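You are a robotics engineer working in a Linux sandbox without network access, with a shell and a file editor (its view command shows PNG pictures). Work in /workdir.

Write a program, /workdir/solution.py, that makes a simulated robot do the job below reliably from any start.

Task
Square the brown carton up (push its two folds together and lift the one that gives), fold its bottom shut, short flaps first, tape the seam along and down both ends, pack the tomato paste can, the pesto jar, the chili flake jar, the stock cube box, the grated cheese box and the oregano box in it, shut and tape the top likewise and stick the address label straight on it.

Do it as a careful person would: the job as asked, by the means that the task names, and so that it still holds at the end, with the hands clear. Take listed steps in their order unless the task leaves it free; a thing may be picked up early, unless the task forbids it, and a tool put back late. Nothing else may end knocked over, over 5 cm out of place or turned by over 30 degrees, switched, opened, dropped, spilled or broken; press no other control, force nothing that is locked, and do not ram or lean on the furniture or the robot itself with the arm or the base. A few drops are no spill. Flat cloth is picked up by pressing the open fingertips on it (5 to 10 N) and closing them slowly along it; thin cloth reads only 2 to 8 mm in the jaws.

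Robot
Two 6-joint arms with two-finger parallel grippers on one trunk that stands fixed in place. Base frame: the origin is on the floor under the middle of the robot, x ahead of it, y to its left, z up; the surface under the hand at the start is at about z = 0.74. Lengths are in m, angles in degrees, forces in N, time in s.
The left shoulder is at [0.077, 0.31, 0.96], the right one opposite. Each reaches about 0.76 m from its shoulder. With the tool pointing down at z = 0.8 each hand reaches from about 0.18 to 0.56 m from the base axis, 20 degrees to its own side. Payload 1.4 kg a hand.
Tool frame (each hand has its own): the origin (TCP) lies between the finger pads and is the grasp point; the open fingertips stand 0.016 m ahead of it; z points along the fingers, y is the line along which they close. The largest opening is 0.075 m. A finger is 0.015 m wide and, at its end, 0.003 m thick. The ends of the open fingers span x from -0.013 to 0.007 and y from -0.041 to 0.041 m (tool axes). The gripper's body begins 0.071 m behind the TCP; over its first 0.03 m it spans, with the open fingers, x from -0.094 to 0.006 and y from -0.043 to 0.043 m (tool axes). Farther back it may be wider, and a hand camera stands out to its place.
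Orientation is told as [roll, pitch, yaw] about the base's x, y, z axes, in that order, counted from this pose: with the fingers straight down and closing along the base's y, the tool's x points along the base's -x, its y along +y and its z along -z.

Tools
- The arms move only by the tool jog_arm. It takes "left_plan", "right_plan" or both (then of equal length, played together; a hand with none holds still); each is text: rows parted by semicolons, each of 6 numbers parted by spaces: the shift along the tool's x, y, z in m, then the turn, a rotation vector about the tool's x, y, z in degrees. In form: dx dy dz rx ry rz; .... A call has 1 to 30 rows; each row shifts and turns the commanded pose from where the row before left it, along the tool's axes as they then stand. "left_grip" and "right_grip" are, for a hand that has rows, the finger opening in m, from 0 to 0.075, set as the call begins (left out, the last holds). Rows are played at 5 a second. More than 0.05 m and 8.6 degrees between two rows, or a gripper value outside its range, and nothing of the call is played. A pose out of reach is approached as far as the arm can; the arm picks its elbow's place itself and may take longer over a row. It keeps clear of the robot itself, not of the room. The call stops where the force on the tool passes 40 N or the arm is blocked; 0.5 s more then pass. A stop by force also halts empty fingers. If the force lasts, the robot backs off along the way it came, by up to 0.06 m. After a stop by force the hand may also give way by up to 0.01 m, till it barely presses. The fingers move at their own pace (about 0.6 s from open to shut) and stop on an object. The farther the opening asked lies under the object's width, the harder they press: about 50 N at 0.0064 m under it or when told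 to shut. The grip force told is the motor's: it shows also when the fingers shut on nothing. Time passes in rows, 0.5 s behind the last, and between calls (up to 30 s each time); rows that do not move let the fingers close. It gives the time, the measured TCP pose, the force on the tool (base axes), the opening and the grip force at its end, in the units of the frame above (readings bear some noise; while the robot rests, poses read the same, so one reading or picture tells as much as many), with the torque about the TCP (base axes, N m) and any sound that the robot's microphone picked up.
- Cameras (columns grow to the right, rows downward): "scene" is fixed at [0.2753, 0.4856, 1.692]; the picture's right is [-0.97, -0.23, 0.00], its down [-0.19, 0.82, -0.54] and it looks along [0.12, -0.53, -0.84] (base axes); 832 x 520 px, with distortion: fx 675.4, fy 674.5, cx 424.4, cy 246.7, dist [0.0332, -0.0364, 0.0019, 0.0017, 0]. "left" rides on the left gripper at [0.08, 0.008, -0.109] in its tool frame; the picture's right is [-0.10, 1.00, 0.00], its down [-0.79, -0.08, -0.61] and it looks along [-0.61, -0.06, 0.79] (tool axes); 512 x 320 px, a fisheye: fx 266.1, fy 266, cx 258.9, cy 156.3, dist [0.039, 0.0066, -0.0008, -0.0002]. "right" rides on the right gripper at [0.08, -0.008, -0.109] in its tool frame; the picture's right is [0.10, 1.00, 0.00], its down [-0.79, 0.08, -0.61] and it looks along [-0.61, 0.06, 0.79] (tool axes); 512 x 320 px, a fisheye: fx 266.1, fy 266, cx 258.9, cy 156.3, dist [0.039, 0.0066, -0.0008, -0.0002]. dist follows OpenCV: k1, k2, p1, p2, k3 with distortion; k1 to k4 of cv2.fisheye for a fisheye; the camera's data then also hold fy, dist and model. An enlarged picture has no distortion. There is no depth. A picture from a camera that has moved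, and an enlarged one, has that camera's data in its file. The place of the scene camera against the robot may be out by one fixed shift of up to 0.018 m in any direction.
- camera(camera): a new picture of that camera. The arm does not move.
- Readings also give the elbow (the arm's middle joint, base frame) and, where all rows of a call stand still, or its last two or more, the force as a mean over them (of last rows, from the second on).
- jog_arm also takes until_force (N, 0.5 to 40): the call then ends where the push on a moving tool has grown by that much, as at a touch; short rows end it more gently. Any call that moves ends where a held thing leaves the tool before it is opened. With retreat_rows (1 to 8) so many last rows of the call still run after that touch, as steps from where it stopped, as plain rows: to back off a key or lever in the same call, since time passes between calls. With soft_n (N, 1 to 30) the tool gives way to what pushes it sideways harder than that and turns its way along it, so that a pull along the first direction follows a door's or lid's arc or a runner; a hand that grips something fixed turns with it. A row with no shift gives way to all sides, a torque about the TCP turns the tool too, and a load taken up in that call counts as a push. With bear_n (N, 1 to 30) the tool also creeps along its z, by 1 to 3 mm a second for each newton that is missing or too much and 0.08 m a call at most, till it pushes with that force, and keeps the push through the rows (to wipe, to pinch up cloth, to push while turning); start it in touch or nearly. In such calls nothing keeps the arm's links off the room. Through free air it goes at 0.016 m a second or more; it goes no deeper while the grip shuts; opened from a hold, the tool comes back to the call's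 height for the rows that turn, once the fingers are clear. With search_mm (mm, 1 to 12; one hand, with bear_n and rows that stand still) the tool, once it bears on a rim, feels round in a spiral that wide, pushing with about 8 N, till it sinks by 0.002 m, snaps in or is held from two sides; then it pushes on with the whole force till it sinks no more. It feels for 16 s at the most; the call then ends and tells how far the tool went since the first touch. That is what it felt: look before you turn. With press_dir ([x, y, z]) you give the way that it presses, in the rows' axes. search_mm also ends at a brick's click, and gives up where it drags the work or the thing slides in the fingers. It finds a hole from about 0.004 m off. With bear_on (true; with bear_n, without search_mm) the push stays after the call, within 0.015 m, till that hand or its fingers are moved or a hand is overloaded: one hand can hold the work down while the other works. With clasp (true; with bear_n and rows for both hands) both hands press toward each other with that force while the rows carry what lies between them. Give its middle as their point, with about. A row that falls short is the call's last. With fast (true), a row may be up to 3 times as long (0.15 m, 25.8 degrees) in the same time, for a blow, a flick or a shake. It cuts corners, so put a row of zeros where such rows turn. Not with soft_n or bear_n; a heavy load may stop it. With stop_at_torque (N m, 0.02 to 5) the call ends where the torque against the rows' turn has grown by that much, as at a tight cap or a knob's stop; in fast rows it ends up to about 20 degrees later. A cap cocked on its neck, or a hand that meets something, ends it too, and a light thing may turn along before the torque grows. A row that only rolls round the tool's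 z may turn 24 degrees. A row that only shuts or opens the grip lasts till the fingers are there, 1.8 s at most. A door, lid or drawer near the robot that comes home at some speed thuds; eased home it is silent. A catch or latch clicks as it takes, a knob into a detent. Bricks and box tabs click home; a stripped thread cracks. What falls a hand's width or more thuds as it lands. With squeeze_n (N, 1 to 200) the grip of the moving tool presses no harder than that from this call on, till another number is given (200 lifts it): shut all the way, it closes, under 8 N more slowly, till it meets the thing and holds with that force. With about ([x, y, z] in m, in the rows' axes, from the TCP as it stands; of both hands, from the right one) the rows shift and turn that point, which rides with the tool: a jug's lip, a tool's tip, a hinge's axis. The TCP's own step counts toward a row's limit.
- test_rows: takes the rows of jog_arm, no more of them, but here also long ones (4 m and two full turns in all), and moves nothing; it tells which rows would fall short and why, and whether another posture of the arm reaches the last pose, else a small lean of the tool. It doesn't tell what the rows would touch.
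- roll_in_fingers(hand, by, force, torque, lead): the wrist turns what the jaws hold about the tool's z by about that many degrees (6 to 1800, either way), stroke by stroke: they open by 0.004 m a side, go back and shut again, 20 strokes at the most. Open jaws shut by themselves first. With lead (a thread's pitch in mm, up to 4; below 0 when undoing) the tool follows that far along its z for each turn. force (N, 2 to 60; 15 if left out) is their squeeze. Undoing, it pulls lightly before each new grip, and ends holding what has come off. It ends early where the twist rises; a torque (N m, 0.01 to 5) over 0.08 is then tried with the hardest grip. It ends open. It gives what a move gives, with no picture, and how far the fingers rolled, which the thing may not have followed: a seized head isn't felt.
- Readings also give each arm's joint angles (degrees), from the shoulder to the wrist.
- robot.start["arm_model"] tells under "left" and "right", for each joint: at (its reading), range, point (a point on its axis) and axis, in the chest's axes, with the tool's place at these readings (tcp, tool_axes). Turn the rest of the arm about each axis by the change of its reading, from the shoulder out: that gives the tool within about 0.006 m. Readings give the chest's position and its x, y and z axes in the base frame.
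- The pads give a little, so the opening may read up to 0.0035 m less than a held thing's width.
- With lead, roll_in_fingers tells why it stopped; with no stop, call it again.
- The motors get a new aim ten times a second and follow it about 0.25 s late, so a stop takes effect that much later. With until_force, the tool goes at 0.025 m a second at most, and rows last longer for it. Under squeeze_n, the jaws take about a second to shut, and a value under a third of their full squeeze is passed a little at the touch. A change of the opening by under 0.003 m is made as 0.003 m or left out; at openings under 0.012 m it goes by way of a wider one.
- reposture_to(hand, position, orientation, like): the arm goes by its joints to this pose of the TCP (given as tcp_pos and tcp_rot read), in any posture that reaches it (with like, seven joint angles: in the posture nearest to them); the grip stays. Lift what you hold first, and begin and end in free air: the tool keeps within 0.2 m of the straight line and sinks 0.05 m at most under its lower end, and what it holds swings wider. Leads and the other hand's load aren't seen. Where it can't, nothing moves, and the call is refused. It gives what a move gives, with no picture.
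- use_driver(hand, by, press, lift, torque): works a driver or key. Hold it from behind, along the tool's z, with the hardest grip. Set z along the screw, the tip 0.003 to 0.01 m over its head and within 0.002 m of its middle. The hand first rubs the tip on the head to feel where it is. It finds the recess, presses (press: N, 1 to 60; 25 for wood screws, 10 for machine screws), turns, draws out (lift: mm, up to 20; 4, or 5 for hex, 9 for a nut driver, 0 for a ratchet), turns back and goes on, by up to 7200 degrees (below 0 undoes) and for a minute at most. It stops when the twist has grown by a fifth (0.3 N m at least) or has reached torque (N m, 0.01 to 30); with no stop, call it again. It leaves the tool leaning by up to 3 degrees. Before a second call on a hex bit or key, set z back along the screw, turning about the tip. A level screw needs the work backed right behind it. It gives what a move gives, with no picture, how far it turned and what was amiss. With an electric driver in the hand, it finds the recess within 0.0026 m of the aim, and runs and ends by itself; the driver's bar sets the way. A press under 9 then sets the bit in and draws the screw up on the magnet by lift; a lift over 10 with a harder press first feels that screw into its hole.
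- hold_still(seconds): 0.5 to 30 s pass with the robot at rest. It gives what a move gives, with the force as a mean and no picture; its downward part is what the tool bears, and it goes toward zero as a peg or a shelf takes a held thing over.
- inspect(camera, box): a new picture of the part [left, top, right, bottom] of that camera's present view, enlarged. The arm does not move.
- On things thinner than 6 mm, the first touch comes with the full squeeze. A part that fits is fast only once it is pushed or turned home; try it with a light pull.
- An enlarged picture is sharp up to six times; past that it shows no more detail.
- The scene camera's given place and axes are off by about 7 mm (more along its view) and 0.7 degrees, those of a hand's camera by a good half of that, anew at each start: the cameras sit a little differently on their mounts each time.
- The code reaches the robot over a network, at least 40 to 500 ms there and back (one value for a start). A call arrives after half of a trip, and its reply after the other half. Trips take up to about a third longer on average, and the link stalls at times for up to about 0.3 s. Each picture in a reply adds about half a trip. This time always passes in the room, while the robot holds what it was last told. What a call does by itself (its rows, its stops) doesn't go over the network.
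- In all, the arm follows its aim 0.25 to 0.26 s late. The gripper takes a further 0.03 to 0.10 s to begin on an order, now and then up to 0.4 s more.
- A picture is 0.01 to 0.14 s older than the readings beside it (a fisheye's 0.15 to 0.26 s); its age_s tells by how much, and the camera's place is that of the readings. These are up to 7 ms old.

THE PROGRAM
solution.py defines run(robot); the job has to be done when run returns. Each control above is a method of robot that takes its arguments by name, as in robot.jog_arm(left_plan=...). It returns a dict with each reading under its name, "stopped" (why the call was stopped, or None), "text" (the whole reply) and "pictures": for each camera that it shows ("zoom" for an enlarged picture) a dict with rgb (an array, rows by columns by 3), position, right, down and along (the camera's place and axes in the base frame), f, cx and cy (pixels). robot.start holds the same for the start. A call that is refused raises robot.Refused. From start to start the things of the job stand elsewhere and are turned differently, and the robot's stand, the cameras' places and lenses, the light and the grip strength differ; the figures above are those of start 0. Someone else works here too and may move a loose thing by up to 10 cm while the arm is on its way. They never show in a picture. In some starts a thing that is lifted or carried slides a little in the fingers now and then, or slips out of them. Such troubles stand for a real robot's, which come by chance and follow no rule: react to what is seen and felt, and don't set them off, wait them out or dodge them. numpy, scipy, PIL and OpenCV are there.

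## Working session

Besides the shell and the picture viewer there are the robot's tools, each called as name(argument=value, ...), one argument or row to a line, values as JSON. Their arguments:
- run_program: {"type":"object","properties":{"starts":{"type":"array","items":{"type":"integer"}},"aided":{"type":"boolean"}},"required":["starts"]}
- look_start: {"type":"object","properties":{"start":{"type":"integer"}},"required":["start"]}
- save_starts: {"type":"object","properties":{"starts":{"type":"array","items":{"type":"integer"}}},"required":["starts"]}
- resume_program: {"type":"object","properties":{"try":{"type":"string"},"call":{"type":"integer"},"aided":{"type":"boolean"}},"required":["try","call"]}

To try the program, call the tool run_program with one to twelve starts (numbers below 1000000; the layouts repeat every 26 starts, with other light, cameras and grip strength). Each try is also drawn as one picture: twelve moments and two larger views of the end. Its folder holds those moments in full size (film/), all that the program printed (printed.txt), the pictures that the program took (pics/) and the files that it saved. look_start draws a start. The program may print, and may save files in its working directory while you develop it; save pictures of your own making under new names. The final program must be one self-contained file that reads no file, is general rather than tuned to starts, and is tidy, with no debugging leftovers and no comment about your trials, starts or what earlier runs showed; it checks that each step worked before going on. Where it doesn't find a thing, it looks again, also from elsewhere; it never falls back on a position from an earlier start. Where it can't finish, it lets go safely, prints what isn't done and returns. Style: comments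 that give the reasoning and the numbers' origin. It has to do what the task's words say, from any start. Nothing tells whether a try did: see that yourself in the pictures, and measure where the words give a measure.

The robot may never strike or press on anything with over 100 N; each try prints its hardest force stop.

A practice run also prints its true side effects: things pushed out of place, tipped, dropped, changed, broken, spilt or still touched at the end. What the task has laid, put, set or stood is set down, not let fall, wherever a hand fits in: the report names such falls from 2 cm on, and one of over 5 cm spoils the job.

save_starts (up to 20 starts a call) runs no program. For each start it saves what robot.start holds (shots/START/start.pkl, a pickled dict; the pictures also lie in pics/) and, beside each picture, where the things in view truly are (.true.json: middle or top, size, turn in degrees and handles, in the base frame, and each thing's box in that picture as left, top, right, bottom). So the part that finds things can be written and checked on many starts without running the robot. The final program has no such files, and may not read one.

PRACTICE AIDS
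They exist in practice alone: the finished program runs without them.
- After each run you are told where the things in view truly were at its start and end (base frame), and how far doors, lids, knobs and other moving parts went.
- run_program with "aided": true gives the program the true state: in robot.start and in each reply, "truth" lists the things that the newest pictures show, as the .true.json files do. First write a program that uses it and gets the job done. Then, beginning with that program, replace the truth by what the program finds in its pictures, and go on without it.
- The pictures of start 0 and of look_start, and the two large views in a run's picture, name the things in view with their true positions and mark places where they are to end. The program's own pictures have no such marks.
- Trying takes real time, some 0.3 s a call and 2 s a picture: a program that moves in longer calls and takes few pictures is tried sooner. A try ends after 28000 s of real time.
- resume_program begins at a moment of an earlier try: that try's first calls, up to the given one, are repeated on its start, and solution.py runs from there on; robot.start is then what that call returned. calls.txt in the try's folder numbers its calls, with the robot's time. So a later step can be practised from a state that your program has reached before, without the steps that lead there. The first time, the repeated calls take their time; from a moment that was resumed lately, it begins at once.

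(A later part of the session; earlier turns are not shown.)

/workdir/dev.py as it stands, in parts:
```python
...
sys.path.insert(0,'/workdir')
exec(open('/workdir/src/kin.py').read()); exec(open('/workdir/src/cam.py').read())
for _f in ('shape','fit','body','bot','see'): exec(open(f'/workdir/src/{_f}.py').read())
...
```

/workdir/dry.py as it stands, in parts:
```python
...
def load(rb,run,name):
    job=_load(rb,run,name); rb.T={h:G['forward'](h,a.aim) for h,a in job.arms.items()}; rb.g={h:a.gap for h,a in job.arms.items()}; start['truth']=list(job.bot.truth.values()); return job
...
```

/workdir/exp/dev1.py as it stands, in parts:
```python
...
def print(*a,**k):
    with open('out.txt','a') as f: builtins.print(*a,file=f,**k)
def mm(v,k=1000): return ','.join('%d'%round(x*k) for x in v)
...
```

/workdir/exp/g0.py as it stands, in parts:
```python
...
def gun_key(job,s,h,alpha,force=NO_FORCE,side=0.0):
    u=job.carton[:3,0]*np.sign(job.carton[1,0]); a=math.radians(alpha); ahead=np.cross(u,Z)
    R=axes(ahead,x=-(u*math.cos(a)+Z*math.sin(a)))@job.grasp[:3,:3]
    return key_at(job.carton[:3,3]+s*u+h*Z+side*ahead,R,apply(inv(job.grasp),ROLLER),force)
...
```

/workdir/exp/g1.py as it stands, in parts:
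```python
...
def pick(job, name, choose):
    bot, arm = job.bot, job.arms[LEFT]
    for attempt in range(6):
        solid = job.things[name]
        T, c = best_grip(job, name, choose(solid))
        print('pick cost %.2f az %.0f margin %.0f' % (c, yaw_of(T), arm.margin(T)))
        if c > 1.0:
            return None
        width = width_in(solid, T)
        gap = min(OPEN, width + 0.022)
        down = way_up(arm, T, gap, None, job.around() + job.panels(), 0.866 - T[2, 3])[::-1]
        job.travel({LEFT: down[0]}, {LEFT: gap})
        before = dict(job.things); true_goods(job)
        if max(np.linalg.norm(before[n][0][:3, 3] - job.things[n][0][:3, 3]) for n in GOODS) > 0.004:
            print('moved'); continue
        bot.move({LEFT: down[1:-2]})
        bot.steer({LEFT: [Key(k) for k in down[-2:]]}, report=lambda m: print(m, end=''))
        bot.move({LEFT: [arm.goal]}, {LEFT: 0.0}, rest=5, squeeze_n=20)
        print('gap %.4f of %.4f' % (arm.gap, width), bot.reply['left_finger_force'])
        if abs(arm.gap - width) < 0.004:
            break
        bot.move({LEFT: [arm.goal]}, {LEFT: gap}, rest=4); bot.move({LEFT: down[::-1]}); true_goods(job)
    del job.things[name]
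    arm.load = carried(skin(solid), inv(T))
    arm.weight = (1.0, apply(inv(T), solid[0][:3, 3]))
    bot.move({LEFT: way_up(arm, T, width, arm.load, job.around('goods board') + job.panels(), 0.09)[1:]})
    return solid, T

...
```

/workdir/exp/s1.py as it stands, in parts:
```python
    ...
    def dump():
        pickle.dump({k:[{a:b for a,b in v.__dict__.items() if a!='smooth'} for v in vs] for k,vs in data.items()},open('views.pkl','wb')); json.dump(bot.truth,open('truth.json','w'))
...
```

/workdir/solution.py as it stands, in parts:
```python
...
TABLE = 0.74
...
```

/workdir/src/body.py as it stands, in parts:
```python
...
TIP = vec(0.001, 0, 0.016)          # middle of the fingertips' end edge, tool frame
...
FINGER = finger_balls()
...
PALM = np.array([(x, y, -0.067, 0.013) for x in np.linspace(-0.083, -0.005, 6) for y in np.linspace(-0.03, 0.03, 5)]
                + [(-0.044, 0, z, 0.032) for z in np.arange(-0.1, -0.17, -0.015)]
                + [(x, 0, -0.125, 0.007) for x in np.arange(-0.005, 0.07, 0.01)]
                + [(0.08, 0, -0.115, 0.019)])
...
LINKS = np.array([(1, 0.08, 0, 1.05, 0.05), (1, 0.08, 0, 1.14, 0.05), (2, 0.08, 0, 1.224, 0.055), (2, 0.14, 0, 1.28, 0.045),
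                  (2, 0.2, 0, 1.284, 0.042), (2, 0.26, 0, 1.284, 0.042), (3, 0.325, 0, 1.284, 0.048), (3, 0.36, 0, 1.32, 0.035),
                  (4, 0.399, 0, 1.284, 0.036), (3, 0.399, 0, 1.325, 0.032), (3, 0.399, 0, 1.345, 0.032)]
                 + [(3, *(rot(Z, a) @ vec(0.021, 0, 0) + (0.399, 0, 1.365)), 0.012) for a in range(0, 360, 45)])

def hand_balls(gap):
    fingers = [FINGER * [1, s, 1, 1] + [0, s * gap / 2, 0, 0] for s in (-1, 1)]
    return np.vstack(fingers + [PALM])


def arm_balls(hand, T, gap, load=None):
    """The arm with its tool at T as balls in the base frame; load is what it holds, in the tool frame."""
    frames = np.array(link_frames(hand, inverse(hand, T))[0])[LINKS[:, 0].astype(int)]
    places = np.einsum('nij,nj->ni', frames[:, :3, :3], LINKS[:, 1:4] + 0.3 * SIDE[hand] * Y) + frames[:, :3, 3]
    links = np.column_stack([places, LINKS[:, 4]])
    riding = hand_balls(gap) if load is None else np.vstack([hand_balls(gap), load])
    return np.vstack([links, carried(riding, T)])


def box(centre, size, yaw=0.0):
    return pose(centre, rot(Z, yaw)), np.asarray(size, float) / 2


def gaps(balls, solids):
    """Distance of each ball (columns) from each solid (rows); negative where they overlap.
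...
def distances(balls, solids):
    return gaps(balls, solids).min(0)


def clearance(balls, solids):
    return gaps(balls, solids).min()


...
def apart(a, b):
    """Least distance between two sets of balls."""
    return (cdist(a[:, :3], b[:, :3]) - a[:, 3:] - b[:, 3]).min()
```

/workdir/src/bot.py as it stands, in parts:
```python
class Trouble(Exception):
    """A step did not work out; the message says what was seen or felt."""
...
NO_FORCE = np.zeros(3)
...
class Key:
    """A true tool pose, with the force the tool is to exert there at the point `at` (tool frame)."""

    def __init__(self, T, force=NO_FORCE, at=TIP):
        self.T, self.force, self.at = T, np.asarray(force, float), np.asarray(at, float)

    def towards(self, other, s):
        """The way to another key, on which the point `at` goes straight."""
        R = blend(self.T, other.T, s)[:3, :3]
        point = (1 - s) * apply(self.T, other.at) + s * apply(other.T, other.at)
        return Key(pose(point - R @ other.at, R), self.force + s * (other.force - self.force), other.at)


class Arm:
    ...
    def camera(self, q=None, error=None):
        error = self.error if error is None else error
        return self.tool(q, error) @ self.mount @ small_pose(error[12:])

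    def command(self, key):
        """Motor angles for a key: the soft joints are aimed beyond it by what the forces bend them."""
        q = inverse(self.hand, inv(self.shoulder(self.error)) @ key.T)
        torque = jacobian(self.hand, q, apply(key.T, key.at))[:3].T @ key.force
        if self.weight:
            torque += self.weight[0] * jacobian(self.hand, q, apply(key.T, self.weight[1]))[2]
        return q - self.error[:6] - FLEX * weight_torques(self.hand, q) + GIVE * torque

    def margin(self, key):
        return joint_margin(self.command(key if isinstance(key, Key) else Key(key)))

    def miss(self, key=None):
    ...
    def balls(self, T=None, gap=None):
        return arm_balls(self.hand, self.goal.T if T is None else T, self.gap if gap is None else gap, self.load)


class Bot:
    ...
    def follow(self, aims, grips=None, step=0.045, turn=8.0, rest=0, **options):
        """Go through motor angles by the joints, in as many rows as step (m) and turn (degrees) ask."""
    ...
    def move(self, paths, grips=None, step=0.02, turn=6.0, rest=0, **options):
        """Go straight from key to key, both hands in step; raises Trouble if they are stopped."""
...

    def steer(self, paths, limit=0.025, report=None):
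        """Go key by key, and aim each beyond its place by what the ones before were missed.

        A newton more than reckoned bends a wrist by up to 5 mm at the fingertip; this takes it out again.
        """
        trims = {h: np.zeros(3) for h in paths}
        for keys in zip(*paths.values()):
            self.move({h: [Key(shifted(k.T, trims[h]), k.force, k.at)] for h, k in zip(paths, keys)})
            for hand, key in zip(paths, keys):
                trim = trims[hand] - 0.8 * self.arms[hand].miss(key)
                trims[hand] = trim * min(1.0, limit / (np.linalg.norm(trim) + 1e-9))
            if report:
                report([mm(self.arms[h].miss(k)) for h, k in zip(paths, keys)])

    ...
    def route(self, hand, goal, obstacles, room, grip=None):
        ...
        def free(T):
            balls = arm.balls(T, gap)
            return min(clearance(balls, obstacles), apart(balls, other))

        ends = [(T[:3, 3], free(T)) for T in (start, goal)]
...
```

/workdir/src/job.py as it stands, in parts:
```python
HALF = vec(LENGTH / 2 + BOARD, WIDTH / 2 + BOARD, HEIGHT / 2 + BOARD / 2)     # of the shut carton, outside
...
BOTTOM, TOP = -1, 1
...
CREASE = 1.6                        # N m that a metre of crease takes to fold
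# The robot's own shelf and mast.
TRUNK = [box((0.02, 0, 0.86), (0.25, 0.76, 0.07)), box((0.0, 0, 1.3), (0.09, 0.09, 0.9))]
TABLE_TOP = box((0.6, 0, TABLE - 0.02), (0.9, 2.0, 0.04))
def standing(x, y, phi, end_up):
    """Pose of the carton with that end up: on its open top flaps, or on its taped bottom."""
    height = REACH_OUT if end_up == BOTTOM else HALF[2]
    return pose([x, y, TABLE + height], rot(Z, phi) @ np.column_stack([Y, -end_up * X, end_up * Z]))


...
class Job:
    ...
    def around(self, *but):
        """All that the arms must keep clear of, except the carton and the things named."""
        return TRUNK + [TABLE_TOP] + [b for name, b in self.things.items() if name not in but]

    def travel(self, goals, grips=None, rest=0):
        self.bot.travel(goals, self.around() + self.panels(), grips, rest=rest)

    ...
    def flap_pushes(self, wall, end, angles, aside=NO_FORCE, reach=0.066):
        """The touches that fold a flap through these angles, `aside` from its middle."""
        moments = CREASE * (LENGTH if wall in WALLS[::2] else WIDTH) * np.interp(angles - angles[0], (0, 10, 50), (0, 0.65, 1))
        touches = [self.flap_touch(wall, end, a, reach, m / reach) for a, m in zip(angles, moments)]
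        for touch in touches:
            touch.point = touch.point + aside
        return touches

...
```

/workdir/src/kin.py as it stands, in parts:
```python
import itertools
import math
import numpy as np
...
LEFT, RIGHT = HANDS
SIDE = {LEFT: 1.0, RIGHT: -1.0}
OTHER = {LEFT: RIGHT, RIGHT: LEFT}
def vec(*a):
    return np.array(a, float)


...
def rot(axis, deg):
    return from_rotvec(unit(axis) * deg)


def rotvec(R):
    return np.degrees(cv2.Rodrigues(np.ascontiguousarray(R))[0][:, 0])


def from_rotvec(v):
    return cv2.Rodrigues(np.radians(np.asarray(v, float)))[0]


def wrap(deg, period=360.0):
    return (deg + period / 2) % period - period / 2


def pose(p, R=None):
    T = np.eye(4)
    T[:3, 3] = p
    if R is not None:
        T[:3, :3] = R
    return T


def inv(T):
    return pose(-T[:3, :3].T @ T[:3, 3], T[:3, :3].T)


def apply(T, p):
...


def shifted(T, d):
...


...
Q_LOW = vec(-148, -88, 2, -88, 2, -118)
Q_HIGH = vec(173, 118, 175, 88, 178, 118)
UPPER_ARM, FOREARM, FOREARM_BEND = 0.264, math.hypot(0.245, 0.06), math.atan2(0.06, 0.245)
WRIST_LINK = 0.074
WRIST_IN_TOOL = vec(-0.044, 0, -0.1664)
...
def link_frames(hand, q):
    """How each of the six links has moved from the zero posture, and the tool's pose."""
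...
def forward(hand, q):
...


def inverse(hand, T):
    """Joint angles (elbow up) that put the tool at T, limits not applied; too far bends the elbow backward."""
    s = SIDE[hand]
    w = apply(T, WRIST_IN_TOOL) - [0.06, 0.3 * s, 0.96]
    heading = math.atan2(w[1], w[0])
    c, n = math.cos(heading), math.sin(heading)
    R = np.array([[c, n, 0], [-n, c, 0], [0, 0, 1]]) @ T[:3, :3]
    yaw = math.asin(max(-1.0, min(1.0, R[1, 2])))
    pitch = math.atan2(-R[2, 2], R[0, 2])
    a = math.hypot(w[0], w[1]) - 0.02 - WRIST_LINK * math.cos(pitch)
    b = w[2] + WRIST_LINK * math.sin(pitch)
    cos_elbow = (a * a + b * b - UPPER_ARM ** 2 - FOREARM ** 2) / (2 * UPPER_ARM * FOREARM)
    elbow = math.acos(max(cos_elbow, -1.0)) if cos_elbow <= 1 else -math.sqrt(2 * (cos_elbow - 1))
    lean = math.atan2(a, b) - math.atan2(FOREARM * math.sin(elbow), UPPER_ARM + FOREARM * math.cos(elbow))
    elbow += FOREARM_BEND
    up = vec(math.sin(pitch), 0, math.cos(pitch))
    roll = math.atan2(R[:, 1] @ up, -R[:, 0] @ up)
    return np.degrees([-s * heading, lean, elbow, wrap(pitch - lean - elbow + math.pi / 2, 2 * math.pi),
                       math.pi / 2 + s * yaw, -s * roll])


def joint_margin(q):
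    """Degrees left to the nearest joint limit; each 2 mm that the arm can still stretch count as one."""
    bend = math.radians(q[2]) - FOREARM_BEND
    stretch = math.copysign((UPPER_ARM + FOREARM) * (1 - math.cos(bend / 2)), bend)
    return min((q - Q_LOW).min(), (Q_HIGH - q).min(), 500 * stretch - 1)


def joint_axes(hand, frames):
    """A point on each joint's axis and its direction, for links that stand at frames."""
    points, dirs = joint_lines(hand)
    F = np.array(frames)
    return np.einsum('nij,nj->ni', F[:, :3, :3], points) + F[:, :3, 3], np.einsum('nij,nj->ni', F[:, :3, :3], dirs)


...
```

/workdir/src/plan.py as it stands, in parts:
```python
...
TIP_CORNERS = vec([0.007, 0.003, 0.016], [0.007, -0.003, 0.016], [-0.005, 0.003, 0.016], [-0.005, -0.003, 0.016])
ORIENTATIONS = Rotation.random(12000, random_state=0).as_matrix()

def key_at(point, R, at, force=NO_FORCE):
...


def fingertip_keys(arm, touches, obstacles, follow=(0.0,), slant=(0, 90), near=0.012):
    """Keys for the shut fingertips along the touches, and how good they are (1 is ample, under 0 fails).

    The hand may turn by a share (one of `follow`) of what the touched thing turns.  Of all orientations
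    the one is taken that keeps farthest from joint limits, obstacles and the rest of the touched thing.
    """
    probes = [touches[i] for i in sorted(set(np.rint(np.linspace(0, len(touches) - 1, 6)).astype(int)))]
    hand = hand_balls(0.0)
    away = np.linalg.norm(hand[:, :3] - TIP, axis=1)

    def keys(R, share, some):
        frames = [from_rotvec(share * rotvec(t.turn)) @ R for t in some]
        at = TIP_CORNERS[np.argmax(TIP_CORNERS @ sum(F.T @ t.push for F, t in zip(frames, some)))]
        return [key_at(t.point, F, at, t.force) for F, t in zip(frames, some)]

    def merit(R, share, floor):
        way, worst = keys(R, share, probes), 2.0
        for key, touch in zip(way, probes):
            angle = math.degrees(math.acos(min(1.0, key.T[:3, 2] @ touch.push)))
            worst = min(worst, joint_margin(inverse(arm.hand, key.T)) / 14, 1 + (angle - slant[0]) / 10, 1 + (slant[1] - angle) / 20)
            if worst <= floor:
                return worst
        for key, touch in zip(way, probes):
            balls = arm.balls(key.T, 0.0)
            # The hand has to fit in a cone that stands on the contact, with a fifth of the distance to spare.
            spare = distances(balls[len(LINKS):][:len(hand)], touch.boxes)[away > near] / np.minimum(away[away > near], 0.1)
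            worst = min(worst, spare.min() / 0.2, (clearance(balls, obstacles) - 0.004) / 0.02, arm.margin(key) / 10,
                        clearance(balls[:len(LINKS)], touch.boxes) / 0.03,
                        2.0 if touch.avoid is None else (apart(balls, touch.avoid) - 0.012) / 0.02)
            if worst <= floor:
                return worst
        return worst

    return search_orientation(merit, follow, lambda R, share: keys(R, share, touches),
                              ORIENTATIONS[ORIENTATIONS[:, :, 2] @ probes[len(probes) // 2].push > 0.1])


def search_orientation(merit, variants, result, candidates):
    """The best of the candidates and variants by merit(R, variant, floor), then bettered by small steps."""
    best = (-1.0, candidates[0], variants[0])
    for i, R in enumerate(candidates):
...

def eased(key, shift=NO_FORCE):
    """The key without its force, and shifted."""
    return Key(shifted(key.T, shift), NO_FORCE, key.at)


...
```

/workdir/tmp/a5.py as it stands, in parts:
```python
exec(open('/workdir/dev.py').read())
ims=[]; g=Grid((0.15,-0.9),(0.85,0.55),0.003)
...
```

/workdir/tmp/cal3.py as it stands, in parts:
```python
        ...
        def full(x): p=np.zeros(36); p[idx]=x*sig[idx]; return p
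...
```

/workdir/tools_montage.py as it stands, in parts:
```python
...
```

```bash
cd /workdir && cat > tmp/pr1.py <<'E'
exec(open('/workdir/dev.py').read()); exec(open('src/plan.py').read()); exec(open('src/job.py').read())
import re,collections
D=pickle.load(open('/workdir/runs/080_start0/probe.pkl','rb'))
bad=collections.defaultdict(list); good=[]
for h,qs,qo,t in D:
    m=re.search(r'\(row (\d+): ([^;]*)',t); n=int(m.group(1)) if m else 31
    good+= [(h,q,qo) for q in qs[max(n-4,0):n]]
    if m: bad[re.sub(r'\d','N',m.group(2))].append((h,qs[n],qo,qs[n-1]))
print({k:len(v) for k,v in bad.items()})
pickle.dump((dict(bad),good),open('tmp/probe2.pkl','wb'))
def B(h,q): return arm_balls(h,forward(h,q),0.03)
for k,v in bad.items():
    if 'body' in k: c=np.array([clearance(B(h,q),TRUNK) for h,q,_,_ in v]); print(k,np.percentile(c,[0,10,25,50,75,90,95,100])*1000)
    if 'other' in k: c=np.array([apart(B(h,q),B(OTHER[h],qo)) for h,q,qo,_ in v]); print(k,np.percentile(c,[0,10,25,50,75,90,95,100])*1000)
v=bad["the arm would meet the robot's body"]
for h,q,qo,q0 in v:
    b=B(h,q); c=clearance(b,TRUNK)
    if c>0.02:
        T=forward(h,q); n=len(LINKS); own=apart(b[n:],b[:5])
        print(h[0],q.round(0),'tcp',(T[:3,3]*1000).round(),'c %.0f'%(c*1000),'own %.0f'%(own*1000),gaps(b,TRUNK).min(1).argmin(),gaps(b,TRUNK).min(0).argmin())
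E
python3 tmp/pr1.py | head -50
```

```text
{"the arm would meet the robot's body": 453, 'the arm would meet the other arm': 53}
the arm would meet the robot's body [-80.5938 -32.3105 -12.8431   5.7321  17.07    32.1876  44.6713  87.4129]
the arm would meet the other arm [-47.75   -32.465  -22.5983  -5.7301  11.2675  23.7487  28.1968  46.209 ]
r [-30.  45. 118.  68.  52. -61.] tcp [ 221. -308.  805.] c 31 own 97 0 198
l [-58.  19. 126.  63.  79.  29.] tcp [184. 399. 855.] c 21 own 61 0 87
r [ 19.  -8. 152.  35. 104. -12.] tcp [ 206. -303.  825.] c 26 own 57 0 198
r [ 42.  22. 126.  44.  75.  49.] tcp [174. -94. 814.] c 22 own 117 0 26
l [-10.  -9. 137.  64.  46. -30.] tcp [204. 224. 922.] c 55 own 21 0 19
r [  2.  -7. 146.  35.  63.  -6.] tcp [ 236. -225.  851.] c 25 own 67 0 198
r [ 49.  55. 116.  65. 106. -57.] tcp [ 209. -251.  772.] c 32 own 101 0 169
r [-29. -30. 142.  72. 137.  69.] tcp [ 105. -433.  936.] c 47 own 64 0 198
l [-10. -47. 145.  79. 112. -70.] tcp [116. 413. 952.] c 44 own 47 0 25
l [-13.  55. 146. -46. 153. -51.] tcp [248. 510. 740.] c 31 own 113 0 198
l [ -9.  -2. 144.  47.  83.  18.] tcp [198. 289. 840.] c 37 own 42 0 87
r [ 39.  57. 108.  76.  83. -55.] tcp [ 179. -225.  785.] c 28 own 90 0 99
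l [-55.  29. 114.  78.  99.  56.] tcp [162. 430. 861.] c 35 own 88 0 87
r [-19.  44. 135.  46.  69.  39.] tcp [ 171. -248.  775.] c 20 own 88 0 74
r [ -8.  18. 137.  58.  38. -10.] tcp [ 199. -193.  884.] c 38 own 16 0 19
r [ 36.  43. 113.  60.  65.  42.] tcp [ 167. -101.  800.] c 22 own 105 0 31
r [ -2. -10. 145.  39.  51. -12.] tcp [ 231. -207.  876.] c 32 own 60 0 198
l [-23. -19. 147.  35.  51. -10.] tcp [267. 283. 893.] c 33 own 68 0 198
l [-14.  -4. 139.  54.  39. -12.] tcp [232. 215. 918.] c 74 own 23 0 198
r [ 32. -25. 140.  70. 116.  37.] tcp [ 174. -287.  920.] c 27 own 17 0 87
r [  8. -26. 135.  63.  63. -15.] tcp [ 194. -215.  944.] c 55 own 7 0 87
l [-67.  19. 143.  36.  44.   8.] tcp [229. 379. 834.] c 28 own 53 0 184
r [-20.  32. 123.  67. 118.   4.] tcp [ 162. -418.  852.] c 21 own 28 0 94
l [-81.  39. 125.  59.  46. -29.] tcp [180. 425. 818.] c 31 own 65 0 198
r [-27.  23. 137.  49. 132. -26.] tcp [ 130. -476.  851.] c 32 own 54 0 184
l [  2.  44. 130.  62. 123. -69.] tcp [184. 421. 819.] c 24 own 103 0 42
r [ 74. -67. 149.  70. 169.   5.] tcp [ 223. -322. 1040.] c 50 own -16 0 0
r [  -7.  -67.  167.   54.   11. -106.] tcp [ 183. -158.  955.] c 42 own 45 0 130
l [-55.  25. 132.  56.  61. -38.] tcp [183. 372. 820.] c 27 own 74 0 105
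r [  9. -62. 150.  73. 119. -42.] tcp [ 140. -395.  946.] c 30 own 41 0 89
r [ 34.  57. 116.  72. 103. -33.] tcp [ 184. -290.  804.] c 22 own 84 0 90
l [-67.  24. 130.  60.  44. -33.] tcp [208. 387. 856.] c 28 own 52 0 198
l [-59.  21. 133.  55.  60. -34.] tcp [183. 384. 829.] c 27 own 66 0 94
r [-35. -35. 139.  58.  99.  17.] tcp [ 182. -400.  936.] c 45 own 19 0 19
l [-34.   9. 144.  33. 120.  -9.] tcp [142. 463. 821.] c 21 own 66 0 198
r [ 16. -64. 141.  76.  70. -65.] tcp [ 152. -253.  965.] c 49 own 48 0 87
r [-27. -10. 140.  49. 136.  25.] tcp [ 157. -469.  904.] c 44 own 55 0 198
l [-70.  42. 127.  58.  54.  51.] tcp [229. 398. 818.] c 46 own 106 0 134
r [ -4. -31. 141.  50.  97.  -6.] tcp [ 236. -337.  922.] c 87 own 29 0 99
l [-51.  19. 133.  44.  81.  13.] tcp [192. 407. 807.] c 31 own 64 0 198
r [-14. -21. 148.  42.  69. -21.] tcp [ 230. -295.  869.] c 35 own 59 0 198
r [ 28. -30. 141.  51. 114.  24.] tcp [ 238. -267.  922.] c 72 own 46 0 198
l [-27. -16. 136.  66.  65. -10.] tcp [200. 300. 922.] c 46 own -6 0 90
r [-29. -56. 138.  73.  50.   5.] tcp [ 183. -241. 1001.] c 65 own -5 0 0
l [-20. -48. 140.  75.  81.  23.] tcp [155. 289. 949.] c 33 own 1 0 87
l [-63.  40. 115.  68.  69.   2.] tcp [184. 411. 829.] c 29 own 49 0 87
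l [-74.  32. 128.  48.  40. -45.] tcp [213. 439. 808.] c 40 own 113 0 198
```

```bash
cd /workdir && cat > tmp/pr2.py <<'E'
exec(open('/workdir/dev.py').read()); exec(open('src/plan.py').read()); exec(open('src/job.py').read())
bad,good=pickle.load(open('tmp/probe2.pkl','rb'))
def B(h,q): return arm_balls(h,forward(h,q),0.03)
v=bad["the arm would meet the robot's body"]
n=len(LINKS)
Bb=np.array([B(h,q) for h,q,_,_ in v]); good=[g for g in good][::2]; Bg=np.array([B(h,q) for h,q,_ in good])
def cl(A,p):
    front,top,bot_,side,r,zt,mast,own=p
    S=[box((front-0.2,0,(top+bot_)/2),(0.4,2*side,top-bot_)),box((0,0,1.3),(mast,mast,0.9))]
    a=gaps(A[:,2:].reshape(-1,4),S).min(0).reshape(len(A),-1).min(1)
    C=[(pose((0.06,s*0.3,(zt+0.86)/2)),vec(r,0,(zt-0.86)/2)) for s in (1,-1)]
    b=gaps(A[:,6:].reshape(-1,4),C).min(0).reshape(len(A),-1).min(1)
    o=np.array([apart(x[n:],x[:3]) for x in A[:, :]]) if not hasattr(cl,'c%d'%len(A)) else getattr(cl,'c%d'%len(A)); setattr(cl,'c%d'%len(A),o)
    return np.minimum(np.minimum(a,b),o-own)
def cost(p):
    b,g=cl(Bb,p),cl(Bg,p)
    return 6*np.mean(np.clip(b+0.003,0,0.03))+np.mean(np.clip(-g,0,0.03))
p=np.array([0.16,0.9,0.82,0.39,0.08,1.0,0.1,0.02]); rng=np.random.default_rng(0); c=cost(p)
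for i in range(500):
    d=np.zeros(8); d[i%8]=rng.normal()*0.015; c2=cost(p+d)
    if c2<c: p,c=p+d,c2
b,g=cl(Bb,p),cl(Bg,p)
print(p,c); print('bad',np.percentile(b,[0,10,50,75,90,95,99,100])*1000); print('good',np.percentile(g,[0,1,5,10,25,50])*1000)
for i in np.argsort(-b)[:6]: print(v[i][0][0],v[i][1].round(),forward(*v[i][:2])[:3,3],b[i])
E
python3 tmp/pr2.py
```

```text
[ 0.1677  0.8677  0.7901  0.4281  0.0717  1.0111  0.0282 -0.0025] 0.0009450656126002025
bad [-49.6992 -27.2192 -13.515   -9.2625  -6.211   -4.7699  -2.0138   2.3258]
good [-24.5765 -15.4712  -5.4231  -1.3611   7.1494  22.1615]
r [ -8.  18. 137.  58.  38. -10.] [ 0.1991 -0.1926  0.8838] 0.00232576599658545
r [ 64. -42. 168.   3.  63.  23.] [ 0.0744 -0.0658  0.8918] 2.783960800881169e-05
r [-27. -10. 140.  49. 136.  25.] [ 0.1572 -0.4693  0.9038] -0.0011001934905373843
r [ 92. -39. 155.  -6. 125.  83.] [0.1122 0.0203 1.021 ] -0.001108547316421779
r [ 68.  10. 135.  63. 138.  20.] [ 0.2128 -0.2221  0.8986] -0.0018451642444980258
r [ 82. -33. 162.  13. 136.  40.] [ 0.1875 -0.1085  0.8879] -0.0021694455316434817
```

```bash
cd /workdir && cat > tmp/pr3.py <<'E'
exec(open('/workdir/dev.py').read()); exec(open('src/plan.py').read()); exec(open('src/job.py').read())
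bad,good=pickle.load(open('tmp/probe2.pkl','rb'))
def B(h,q): return arm_balls(h,forward(h,q),0.03)
n=len(LINKS); nf=2*len(FINGER)
def name(i): return 'L%d'%i if i<n else 'fing' if i<n+nf else 'plate' if i<n+nf+30 else 'motor' if i<n+nf+35 else 'cam'
out=[]
for h,q,qo,q0 in bad["the arm would meet the other arm"]:
    a,b=B(h,q),B(OTHER[h],qo); d=cdist(a[:,:3],b[:,:3])-a[:,3:]-b[:,3]; i,j=np.unravel_index(d.argmin(),d.shape); out.append((round(d.min()*1000),name(i),name(j)))
print(sorted(out)[::-1][:24])
out=[]
for h,q,qo in good:
    a,b=B(h,q),B(OTHER[h],qo); d=cdist(a[:,:3],b[:,:3])-a[:,3:]-b[:,3]; i,j=np.unravel_index(d.argmin(),d.shape); out.append((round(d.min()*1000),name(i),name(j)))
print(sorted(out)[:60:3])
E
python3 tmp/pr3.py
```

```text
[(46, 'L7', 'L0'), (43, 'plate', 'L0'), (29, 'cam', 'L0'), (28, 'L6', 'L0'), (24, 'plate', 'L3'), (24, 'L8', 'L2'), (22, 'L6', 'L0'), (21, 'cam', 'L1'), (20, 'fing', 'L0'), (17, 'plate', 'L2'), (14, 'plate', 'L4'), (13, 'cam', 'L0'), (12, 'L12', 'L3'), (11, 'L9', 'L0'), (8, 'cam', 'L0'), (6, 'L14', 'L0'), (4, 'plate', 'L3'), (4, 'fing', 'L1'), (4, 'L8', 'L2'), (3, 'plate', 'L3'), (0, 'L8', 'L1'), (0, 'L12', 'L2'), (-1, 'cam', 'L1'), (-3, 'L6', 'L0')]
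[(-16, 'cam', 'L4'), (-12, 'fing', 'fing'), (-10, 'fing', 'fing'), (-8, 'L8', 'L0'), (-7, 'fing', 'cam'), (-5, 'plate', 'L1'), (-2, 'cam', 'L1'), (-2, 'fing', 'plate'), (1, 'fing', 'L0'), (3, 'L8', 'L0'), (5, 'fing', 'cam'), (7, 'fing', 'fing'), (9, 'L8', 'L0'), (11, 'fing', 'L2'), (11, 'fing', 'plate'), (12, 'fing', 'motor'), (14, 'fing', 'fing'), (15, 'cam', 'L4'), (16, 'plate', 'L0'), (17, 'fing', 'plate')]
```

```bash
cd /workdir && python3 - <<'E'
import re
s=open('src/body.py').read()
s=s.replace('''def arm_balls(hand, T, gap, load=None):
    """The arm with its tool at T as balls in the base frame; load is what it holds, in the tool frame."""
    frames = np.array(link_frames(hand, inverse(hand, T))[0])[LINKS[:, 0].astype(int)]
''','''def arm_balls(hand, T, gap, load=None):
    """The arm with its tool at T as balls in the base frame; load is what it holds, in the tool frame."""
    frames = np.array(link_frames(hand, inverse(hand, T))[0])[LINKS[:, 0].astype(int)]
''')
s=s.replace('''def hand_balls(gap):
''','''@functools.lru_cache(64)
def hand_balls(gap):
''')
s+='''

# The robot's shelf and the posts that its arms stand on, each with the margin that the robot itself keeps.
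SHELF = box((-0.03, 0, 0.829), (0.396, 0.856, 0.078))
POSTS = [(pose((0.06, 0.3 * s, 0.935)), vec(0.072, 0, 0.076)) for s in SIDE.values()]


def body_room(balls):
    """How much nearer to its own body the robot would let an arm come."""
    return min(clearance(balls[2:], [SHELF]), clearance(balls[6:], POSTS), apart(balls[len(LINKS):], balls[:3]))
'''
open('src/body.py','w').write(s)
s=open('src/kin.py').read().replace('import itertools\n','import functools\nimport itertools\n'); open('src/kin.py','w').write(s)
s=open('src/bot.py').read()
s=s.replace('''        return joint_margin(self.command(key if isinstance(key, Key) else Key(key)))
''','''        """Degrees left to the arm's limits; each 2 mm left to the robot's body count as one."""
        q = self.command(key if isinstance(key, Key) else Key(key))
        margin = joint_margin(q)
        return margin if margin < 0 else min(margin, 500 * body_room(arm_balls(self.hand, forward(self.hand, q), 0.04)) + 1)
''')
s=s.replace('''            return min(clearance(balls, obstacles), apart(balls, other))
''','''            return min(clearance(balls, obstacles), apart(balls, other) - 0.01, body_room(balls) + 0.015)
''')
open('src/bot.py','w').write(s)
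s=open('src/job.py').read()
s=s.replace('''# The robot's own shelf and mast.
TRUNK = [box((0.02, 0, 0.86), (0.25, 0.76, 0.07)), box((0.0, 0, 1.3), (0.09, 0.09, 0.9))]''','''TRUNK = [box((0.02, 0, 0.83), (0.25, 0.8, 0.05)), box((0.0, 0, 1.3), (0.06, 0.06, 0.9))]     # shelf and mast''')
open('src/job.py','w').write(s)
E
cat > off.py <<'E'
# offline header: solution.py's names + lay(n) -> Job with true things, no robot
import os,sys,pickle,builtins,json,glob,time
os.makedirs('/workdir/tmp/dry',exist_ok=True); os.chdir('/workdir/tmp/dry')
exec(compile(open('/workdir/solution.py').read(),'/workdir/solution.py','exec')); print=builtins.print
np.set_printoptions(precision=3,suppress=True,linewidth=170)
LAY=[n for n in range(25) if n!=23]
def layout_truth(n):
    if n==7: return pickle.load(open('/workdir/runs/033_start7/ck_survey.pkl','rb'))[1]['truth']
    return json.load(open(glob.glob('/workdir/runs/07[89]_start%d/truth.json'%n)[0]))
def lay(n):
    class R: start=pickle.load(open(f'/workdir/shots/{n}/start.pkl','rb'))
    job=Job(R); T=job.T=layout_truth(n)
    for k,t in T.items():
        if 'size' in t and 'carton' not in k and k!='address label': job.things[k]=box(t['centre'],t['size'],t['yaw'])
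    g=T['goods board']['centre']; c=T.get('carton leaflet',dict(centre=[g[0]+0.325,g[1]-0.3],yaw=-90))
    job.things['stand']=(pose([*c['centre'][:2],TABLE],rot(Z,c['yaw']+90))@pose([-0.096,0,0],rot(Y,25))@pose([0.02,0,0.15]),vec(0.02,0.21,0.15))
    job.table_edge=g[0]-0.215; job.shear=90.0
    return job
E
cat > tmp/t1.py <<'E'
exec(open('/workdir/off.py').read())
job=lay(7); arm=job.arms[RIGHT]; W=HALF[0]+RR; H=0.053+RR
arm.weight=None
def reach(end,x,y,phi,t,A=15):
    job.carton=standing(x,y,phi,end); job.grasp=D=pose([0,0,0],rot(Y,-t)); u=job.carton[:3,0]
    arm.weight=(4.5,apply(inv(D),vec(0.07,-0.015,-0.006)))
    m=99
    for s,h,als,f in ((W,-0.01,(A,),-7*u),(W,0.04,(A,),-7*u),(-W,-0.01,(100,),7*u),(-W,0.05,(100,),7*u),(-0.08,H,(90,70,50),4*u-10*Z),(0,H,(70,55,40,25),4*u-10*Z),(0.1,H,(35,25),4*u-10*Z)):
        m=min(m,max(arm.margin(gun_key(job,s,h,a,f)) for a in als))
        if m<0: return m
    return m
for end in (TOP,BOTTOM):
  for t in (-8,0,10,20):
    print('end',end,'t',t)
    for x in (0.42,0.46,0.5,0.54,0.58):
        print('  x%.2f'%x,end=' ')
        for y in (-0.24,-0.18,-0.12,-0.06,0.0,0.04):
            r=[(reach(end,x,y,p,t),p) for p in range(-10,51,5)]; b=max(r); ok=[p for m,p in r if m>4]
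            print(('%3.0f@%-3d[%3d..%-2d]'%(*b,ok[0],ok[-1]) if ok else '      -         '),end=' ')
        print()
E
./mk.sh exp/dev1.py exp/g0.py exp/g1.py && time python3 tmp/t1.py
```

```text
end 1 t -8
  x0.42   8@0  [ -5..0 ]   6@0  [  0..0 ]       -                -                -                -          
  x0.46  14@5  [-10..5 ]  12@5  [ -5..5 ]  10@5  [  5..10]       -                -                -          
  x0.50  19@5  [-10..15]  19@10 [  0..15]  16@10 [ 10..15]   4@15 [ 15..15]       -                -          
  x0.54  26@10 [ -5..20]  24@15 [  0..20]  23@15 [ 10..20]  13@20 [ 20..25]       -                -          
  x0.58  30@10 [  0..25]  30@15 [  5..30]  31@20 [ 15..30]  21@25 [ 20..30]  10@30 [ 30..30]   4@35 [ 35..35] 
end 1 t 0
  x0.42  12@-5 [-10..0 ]   8@0  [  0..0 ]       -                -                -                -          
  x0.46  17@0  [-10..5 ]  13@0  [-10..5 ]  12@5  [  0..5 ]       -                -                -          
  x0.50  19@5  [-10..10]  17@5  [ -5..10]  17@10 [  5..15]   7@15 [ 15..15]       -                -          
  x0.54  23@5  [-10..15]  23@10 [  0..20]  23@15 [  5..20]  13@20 [ 15..20]   4@25 [ 25..25]       -          
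  x0.58  28@5  [ -5..20]  27@10 [  0..25]  28@20 [ 10..30]  20@25 [ 20..30]  12@30 [ 30..30]   4@35 [ 35..35] 
end 1 t 10
  x0.42       -                -                -                -                -                -          
  x0.46       -                -                -                -                -                -          
  x0.50       -                -                -                -                -                -          
  x0.54   5@10 [ 10..10]   5@15 [ 15..15]   6@20 [ 20..20]   4@20 [ 20..25]   6@25 [ 20..25]       -          
  x0.58  10@10 [  5..10]  10@15 [ 10..20]  11@20 [ 10..25]  14@25 [ 15..35]  15@30 [ 25..35]  11@30 [ 30..35] 
end 1 t 20
  x0.42       -                -                -                -                -                -          
  x0.46       -                -                -                -                -                -          
  x0.50       -                -                -                -                -                -          
  x0.54       -                -                -                -                -                -          
  x0.58       -                -                -                -            5@40 [ 35..40]   9@40 [ 35..40] 
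end -1 t -8
  x0.42  18@25 [-10..40]  20@35 [  0..50]  23@40 [  5..50]  21@45 [ 15..50]       -                -          
  x0.46  23@20 [-10..40]  23@30 [ -5..45]  26@35 [  5..50]  29@40 [ 15..50]  12@50 [ 40..50]       -          
  x0.50  25@15 [-10..35]  28@25 [  0..45]  29@30 [  5..50]  30@35 [ 15..50]  26@45 [ 25..50]  16@50 [ 45..50] 
  x0.54  30@15 [ -5..35]  30@20 [  0..45]  31@30 [ 10..45]  31@30 [ 20..50]  28@35 [ 30..50]  17@40 [ 35..45] 
  x0.58  34@15 [  0..30]  34@20 [  5..35]  34@25 [ 15..40]  29@30 [ 20..40]  18@35 [ 30..40]   9@35 [ 35..40] 
end -1 t 0
  x0.42  21@10 [-10..25]  22@20 [-10..35]  25@25 [ -5..45]  19@40 [ 10..50]   5@50 [ 50..50]       -          
  x0.46  24@5  [-10..25]  25@15 [-10..35]  25@20 [  0..45]  25@30 [ 10..50]  17@50 [ 20..50]       -          
  x0.50  28@5  [-10..30]  29@15 [ -5..35]  28@15 [  5..45]  29@20 [ 15..50]  25@40 [ 25..50]  20@45 [ 30..50] 
  x0.54  32@5  [-10..30]  32@10 [ -5..35]  35@20 [  5..45]  32@25 [ 15..50]  28@30 [ 25..50]  26@40 [ 30..50] 
  x0.58  36@5  [ -5..30]  36@10 [  0..40]  37@20 [ 10..45]  35@30 [ 20..45]  30@35 [ 25..45]  20@35 [ 35..45] 
end -1 t 10
  x0.42  18@0  [-10..15]  18@5  [ -5..25]  18@10 [  0..35]  17@30 [  0..45]   9@50 [ 15..50]       -          
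  x0.46  18@-10[-10..15]  17@-5 [-10..25]  18@20 [ -5..35]  19@30 [  5..45]  19@35 [ 15..50]  12@40 [ 25..50] 
  x0.50  18@5  [-10..20]  18@10 [-10..25]  20@20 [ -5..35]  20@25 [ 10..45]  20@25 [ 20..50]  21@30 [ 25..50] 
  x0.54  20@5  [-10..20]  20@10 [-10..30]  23@20 [  0..35]  24@25 [ 10..45]  24@30 [ 20..50]  22@35 [ 25..50] 
  x0.58  23@5  [-10..25]  24@15 [ -5..30]  27@20 [  5..40]  29@25 [ 15..45]  32@30 [ 25..50]  30@35 [ 30..50] 
end -1 t 20
  x0.42       -                -                -                -                -                -          
  x0.46       -                -                -                -            4@45 [ 45..45]   7@50 [ 45..50] 
  x0.50       -                -                -                -            7@40 [ 35..45]  11@45 [ 35..50] 
  x0.54       -                -            5@30 [ 25..30]   9@35 [ 25..35]  13@40 [ 25..45]  15@40 [ 25..50] 
  x0.58   7@15 [ 10..15]   9@20 [ 15..25]  10@25 [ 15..30]  13@30 [ 15..40]  17@35 [ 20..50]  21@40 [ 25..50] 
real	0m17.054s
user	0m16.852s
sys	0m0.054s
```

```bash
cd /workdir
python3 - <<'E'
s=open('src/kin.py').read()
a=s.index('def inverse(hand, T):'); b=s.index('def joint_axes')
s=s[:a]+'''def inverse(hand, T):
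    """Joint angles (elbow up) that put the tool at T, or at each of many; too far bends the elbow backward."""
    s, R = SIDE[hand], T[..., :3, :3]
    x, y, z = np.moveaxis(R @ WRIST_IN_TOOL + T[..., :3, 3] - (0.06, 0.3 * s, 0.96), -1, 0)
    heading = np.arctan2(y, x)
    c, n = np.cos(heading)[..., None], np.sin(heading)[..., None]
    out, across = c * R[..., 0, :] + n * R[..., 1, :], c * R[..., 1, :] - n * R[..., 0, :]
    yaw = np.arctan2(across[..., 2], np.hypot(out[..., 2], R[..., 2, 2]))
    pitch = np.arctan2(-R[..., 2, 2], out[..., 2])
    a = np.hypot(x, y) - 0.02 - WRIST_LINK * np.cos(pitch)
    b = z + WRIST_LINK * np.sin(pitch)
    cos_elbow = (a * a + b * b - UPPER_ARM ** 2 - FOREARM ** 2) / (2 * UPPER_ARM * FOREARM)
    elbow = np.arccos(np.minimum(np.maximum(cos_elbow, -1), 1)) - np.sqrt(2 * np.maximum(cos_elbow - 1, 0))
    lean = np.arctan2(a, b) - np.arctan2(FOREARM * np.sin(elbow), UPPER_ARM + FOREARM * np.cos(elbow))
    elbow = elbow + FOREARM_BEND
    up = np.sin(pitch)[..., None] * out + np.cos(pitch)[..., None] * R[..., 2, :]
    return np.degrees(np.array([-s * heading, lean, elbow, wrap(pitch - lean - elbow + math.pi / 2, 2 * math.pi),
                                math.pi / 2 + s * yaw, -s * np.arctan2(up[..., 1], -up[..., 0])]).T)


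def joint_margin(q):
    """Degrees left to the nearest joint limit; each 2 mm that the arm can still stretch count as one."""
    bend = np.radians(q[..., 2]) - FOREARM_BEND
    stretch = np.sign(bend) * (UPPER_ARM + FOREARM) * (1 - np.cos(bend / 2))
    return np.minimum(np.minimum(q - Q_LOW, Q_HIGH - q).min(-1), 500 * stretch - 1)


'''+s[b:]
open('tmp/kin_new.py','w').write(s)
import numpy as np,time
A={};B={}; exec(open('src/kin.py').read(),A); exec(s,B)
rng=np.random.default_rng(0); Ts=np.array([A['forward']('left',rng.uniform(A['Q_LOW'],A['Q_HIGH'])) for i in range(500)]); Ts[:,:3,3]*=1.05
for h in ('left','right'):
    qa=np.array([A['inverse'](h,T) for T in Ts]); print(np.abs(qa-B['inverse'](h,Ts)).max(),np.abs(qa[3]-B['inverse'](h,Ts[3])).max(),np.abs(B['joint_margin'](qa)-[A['joint_margin'](q) for q in qa]).max())
for G in (A,B):
    t=time.time(); [G['inverse']('left',T) for T in Ts]; print((time.time()-t)/500*1e6)
t=time.time(); [A['link_frames']('left',q) for q in qa]; print((time.time()-t)/500*1e6)
E
cat > tmp/t2.py <<'E'
exec(open('/workdir/off.py').read())
job=lay(7); job.carton=standing(0.43,-0.11,28,BOTTOM)
t=job.flap_pushes('front',BOTTOM,np.linspace(0,90,10))
import cProfile,pstats
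pr=cProfile.Profile(); pr.enable(); k,m=fingertip_keys(job.arms[LEFT],t,job.around(),(0,0.3,0.6),slant=(-20,90),near=0.025); pr.disable(); print(m)
pstats.Stats(pr).sort_stats('cumtime').print_stats(12)
E
python3 tmp/t2.py | grep -v "^$" | cut -c1-120
```

```text
4.833911049217932e-13 2.842170943040401e-14 0.0
3.9440672949808686e-13 2.842170943040401e-14 0.0
14.964580535888672
43.526649475097656
99.13444519042969
1.8972365893206558
         1300918 function calls (1300916 primitive calls) in 2.437 seconds
   Ordered by: cumulative time
   List reduced from 137 to 12 due to restriction <12>
   ncalls  tottime  percall  cumtime  percall filename:lineno(function)
        1    0.001    0.001    2.437    2.437 /workdir/solution.py:960(fingertip_keys)
        1    0.011    0.011    2.436    2.436 /workdir/solution.py:997(search_orientation)
     5540    0.045    0.000    2.422    0.000 /workdir/solution.py:975(merit)
     5541    0.133    0.000    1.154    0.000 /workdir/solution.py:970(keys)
    81314    0.680    0.000    0.680    0.000 {Rodrigues}
      474    0.003    0.000    0.551    0.001 /workdir/solution.py:590(margin)
    33250    0.050    0.000    0.462    0.000 /workdir/solution.py:31(rotvec)
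     2370    0.137    0.000    0.356    0.000 /workdir/solution.py:471(gaps)
    48064    0.060    0.000    0.343    0.000 /workdir/solution.py:35(from_rotvec)
     2370    0.098    0.000    0.324    0.000 /workdir/solution.py:107(link_frames)
      474    0.014    0.000    0.280    0.001 /workdir/solution.py:582(command)
     1896    0.002    0.000    0.241    0.000 /workdir/solution.py:489(clearance)
```

```bash
cd /workdir && cp tmp/kin_new.py src/kin.py && python3 - <<'E'
s=open('src/plan.py').read()
a=s.index('def fingertip_keys'); b=s.index('def eased')
s=s[:a]+'''def fingertip_keys(arm, touches, obstacles, follow=(0.0,), slant=(0, 90), near=0.012):
    """Keys for the shut fingertips along the touches, and how good they are (1 is ample, under 0 fails).

    The hand may turn by a share (one of `follow`) of what the touched thing turns.  Of all orientations
    the one is taken that keeps farthest from joint limits, obstacles and the rest of the touched thing.
    """
    probes = [touches[i] for i in sorted(set(np.rint(np.linspace(0, len(touches) - 1, 6)).astype(int)))]
    turns = {(t, share): from_rotvec(share * rotvec(t.turn)) for t in touches for share in follow}

    def keys(R, share, some):
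        frames = [turns[t, share] @ R for t in some]
        at = TIP_CORNERS[np.argmax(TIP_CORNERS @ sum(F.T @ t.push for F, t in zip(frames, some)))]
        return [key_at(t.point, F, at, t.force) for F, t in zip(frames, some)]

    def posture(T, touch):
        angle = np.degrees(np.arccos(np.minimum(T[..., :3, 2] @ touch.push, 1)))
        return np.min([joint_margin(inverse(arm.hand, T)) / 14, 1 + (angle - slant[0]) / 10, 1 + (slant[1] - angle) / 20], 0)

    def fit(balls, touch):
        """The hand has to fit in a cone that stands on the contact, with a fifth of the distance to spare."""
        away = np.linalg.norm(balls[:, :3] - touch.point, axis=1)
        spare = np.where(away > near, distances(balls, touch.boxes) / np.minimum(away + 1e-9, 0.1) / 0.2, 2)
        return np.minimum(spare, (distances(balls, obstacles) - 0.004) / 0.02)

    def merit(R, share, floor):
        worst = 2.0
        for key, touch in zip(keys(R, share, probes), probes):
            balls = arm.balls(key.T, 0.0)
            worst = min(worst, posture(key.T, touch), fit(balls[len(LINKS):], touch).min(),
                        clearance(balls[:len(LINKS)], touch.boxes + obstacles) / 0.03,
                        2.0 if touch.avoid is None else (apart(balls, touch.avoid) - 0.012) / 0.02)
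            if worst <= floor:
                return worst
            worst = min(worst, arm.margin(key) / 10)
        return worst

    # All orientations are first sifted at once by the joints and by the hand's outermost points.
    pool = ORIENTATIONS[ORIENTATIONS[:, :, 2] @ probes[len(probes) // 2].push > 0.1]
    shares = np.arange(len(pool)) % len(follow)
    bound = np.full(len(pool), 2.0)
    for touch in probes:
        live = np.nonzero(bound > -0.5)[0]
        T = np.tile(np.eye(4), (len(live), 1, 1))
        T[:, :3, :3] = np.array([turns[touch, share] for share in follow])[shares[live]] @ pool[live]
        T[:, :3, 3] = touch.point - T[:, :3, :3] @ TIP
        bound[live] = np.minimum(bound[live], posture(T, touch))
        T, live = T[bound[live] > -0.5], live[bound[live] > -0.5]
        places = (OUTERMOST[:, :3] @ T[:, :3, :3].transpose(0, 2, 1) + T[:, None, :3, 3]).reshape(-1, 3)
        balls = np.column_stack([places, np.tile(OUTERMOST[:, 3], len(live))])
        bound[live] = np.minimum(bound[live], fit(balls, touch).reshape(-1, len(OUTERMOST)).min(1))
    best = (-1.0, pool[0], follow[0])
    for i in np.argsort(-bound)[:400]:
        if bound[i] > best[0]:
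            best = max(best, (merit(pool[i], follow[shares[i]], best[0]), pool[i], follow[shares[i]]), key=first)
    rng = np.random.default_rng(0)
    for spread in np.linspace(9, 1.5, 70 if best[0] > -0.6 else 0):
        R = from_rotvec(rng.normal(size=3) * spread) @ best[1]
        best = max(best, (merit(R, best[2], best[0]), R, best[2]), key=first)
    return keys(*best[1:], touches), best[0]


def first(items):
    return items[0]


'''+s[b:]
s=s.replace('''ORIENTATIONS = ''','''# The corners of the rail plate, the back of the motor and the camera.
OUTERMOST = np.array([(x, y, -0.067, 0.013) for x in (-0.083, -0.005) for y in (-0.03, 0.03)] + [PALM[34], PALM[-1]])
ORIENTATIONS = ''')
s=s.replace("Rotation.random(12000","Rotation.random(16000")
open('src/plan.py','w').write(s)
s=open('src/bot.py').read()
s=s.replace('''    """A true tool pose, with the force the tool is to exert there at the point `at` (tool frame)."""

    def __init__(self, T, force=NO_FORCE, at=TIP):
        self.T, self.force, self.at = T, np.asarray(force, float), np.asarray(at, float)
''','''    """A true tool pose, with the force the tool is to exert there at the point `at` (tool frame).

    Along `firm`, the normal of a surface that does not yield, that surface sets the place.
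    """

    def __init__(self, T, force=NO_FORCE, at=TIP, firm=NO_FORCE):
        self.T, self.force, self.at, self.firm = T, np.asarray(force, float), np.asarray(at, float), firm
''')
a=s.index('    def steer'); b=s.index('    def travel')
s=s[:a]+'''    def steer(self, paths, gain=0.8, limit=0.025, step=0.02):
        """Go key by key, and aim each beyond its place by what the ones before were missed.

        A newton more than reckoned bends a wrist by up to 5 mm at the fingertip; this takes it out again.
        """
        trims = {h: np.zeros(3) for h in paths}
        for keys in zip(*paths.values()):
            self.move({h: [Key(shifted(k.T, trims[h]), k.force, k.at)] for h, k in zip(paths, keys)}, step=step)
            for hand, key in zip(paths, keys):
                miss = self.arms[hand].miss(key)
                if np.linalg.norm(miss) > 0.032:
                    raise Trouble('the %s hand is held up at %s' % (hand, np.round(apply(key.T, key.at), 2)))
                trim = trims[hand] - gain * miss
                trim -= key.firm * (key.firm @ trim)
                trims[hand] = trim * min(1.0, limit / (np.linalg.norm(trim) + 1e-9))
            trace('steer', self, paths, keys)

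'''+s[b:]
open('src/bot.py','w').write(s)
for f in ('src/job.py','exp/g1.py'):
    s=open(f).read().replace(", report=lambda m: print(m, end='')",""); open(f,'w').write(s)
s=open('exp/dev1.py').read()
s+='''VERBOSE=set()
def trace(what,*a):
    if what=='steer' and 'steer' in VERBOSE: print(' '.join(mm(a[0].arms[h].miss(k)) for h,k in zip(a[1],a[2])),end=' | ')
'''
open('exp/dev1.py','w').write(s)
E
./mk.sh exp/dev1.py exp/g0.py exp/g1.py; python3 tmp/t2.py | grep -v "^$" | cut -c1-120 | head -12
```

```text
1.7244570087243953
         135375 function calls (135373 primitive calls) in 0.473 seconds
   Ordered by: cumulative time
   List reduced from 146 to 12 due to restriction <12>
   ncalls  tottime  percall  cumtime  percall filename:lineno(function)
        1    0.008    0.008    0.473    0.473 /workdir/solution.py:967(fingertip_keys)
       76    0.002    0.000    0.322    0.004 /workdir/solution.py:991(merit)
      803    0.085    0.000    0.248    0.000 /workdir/solution.py:470(gaps)
      191    0.005    0.000    0.229    0.001 /workdir/solution.py:985(fit)
      382    0.002    0.000    0.220    0.001 /workdir/solution.py:484(distances)
     3409    0.145    0.000    0.145    0.000 {method 'reduce' of 'numpy.ufunc' objects}
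      118    0.001    0.000    0.135    0.001 /workdir/solution.py:592(margin)
```

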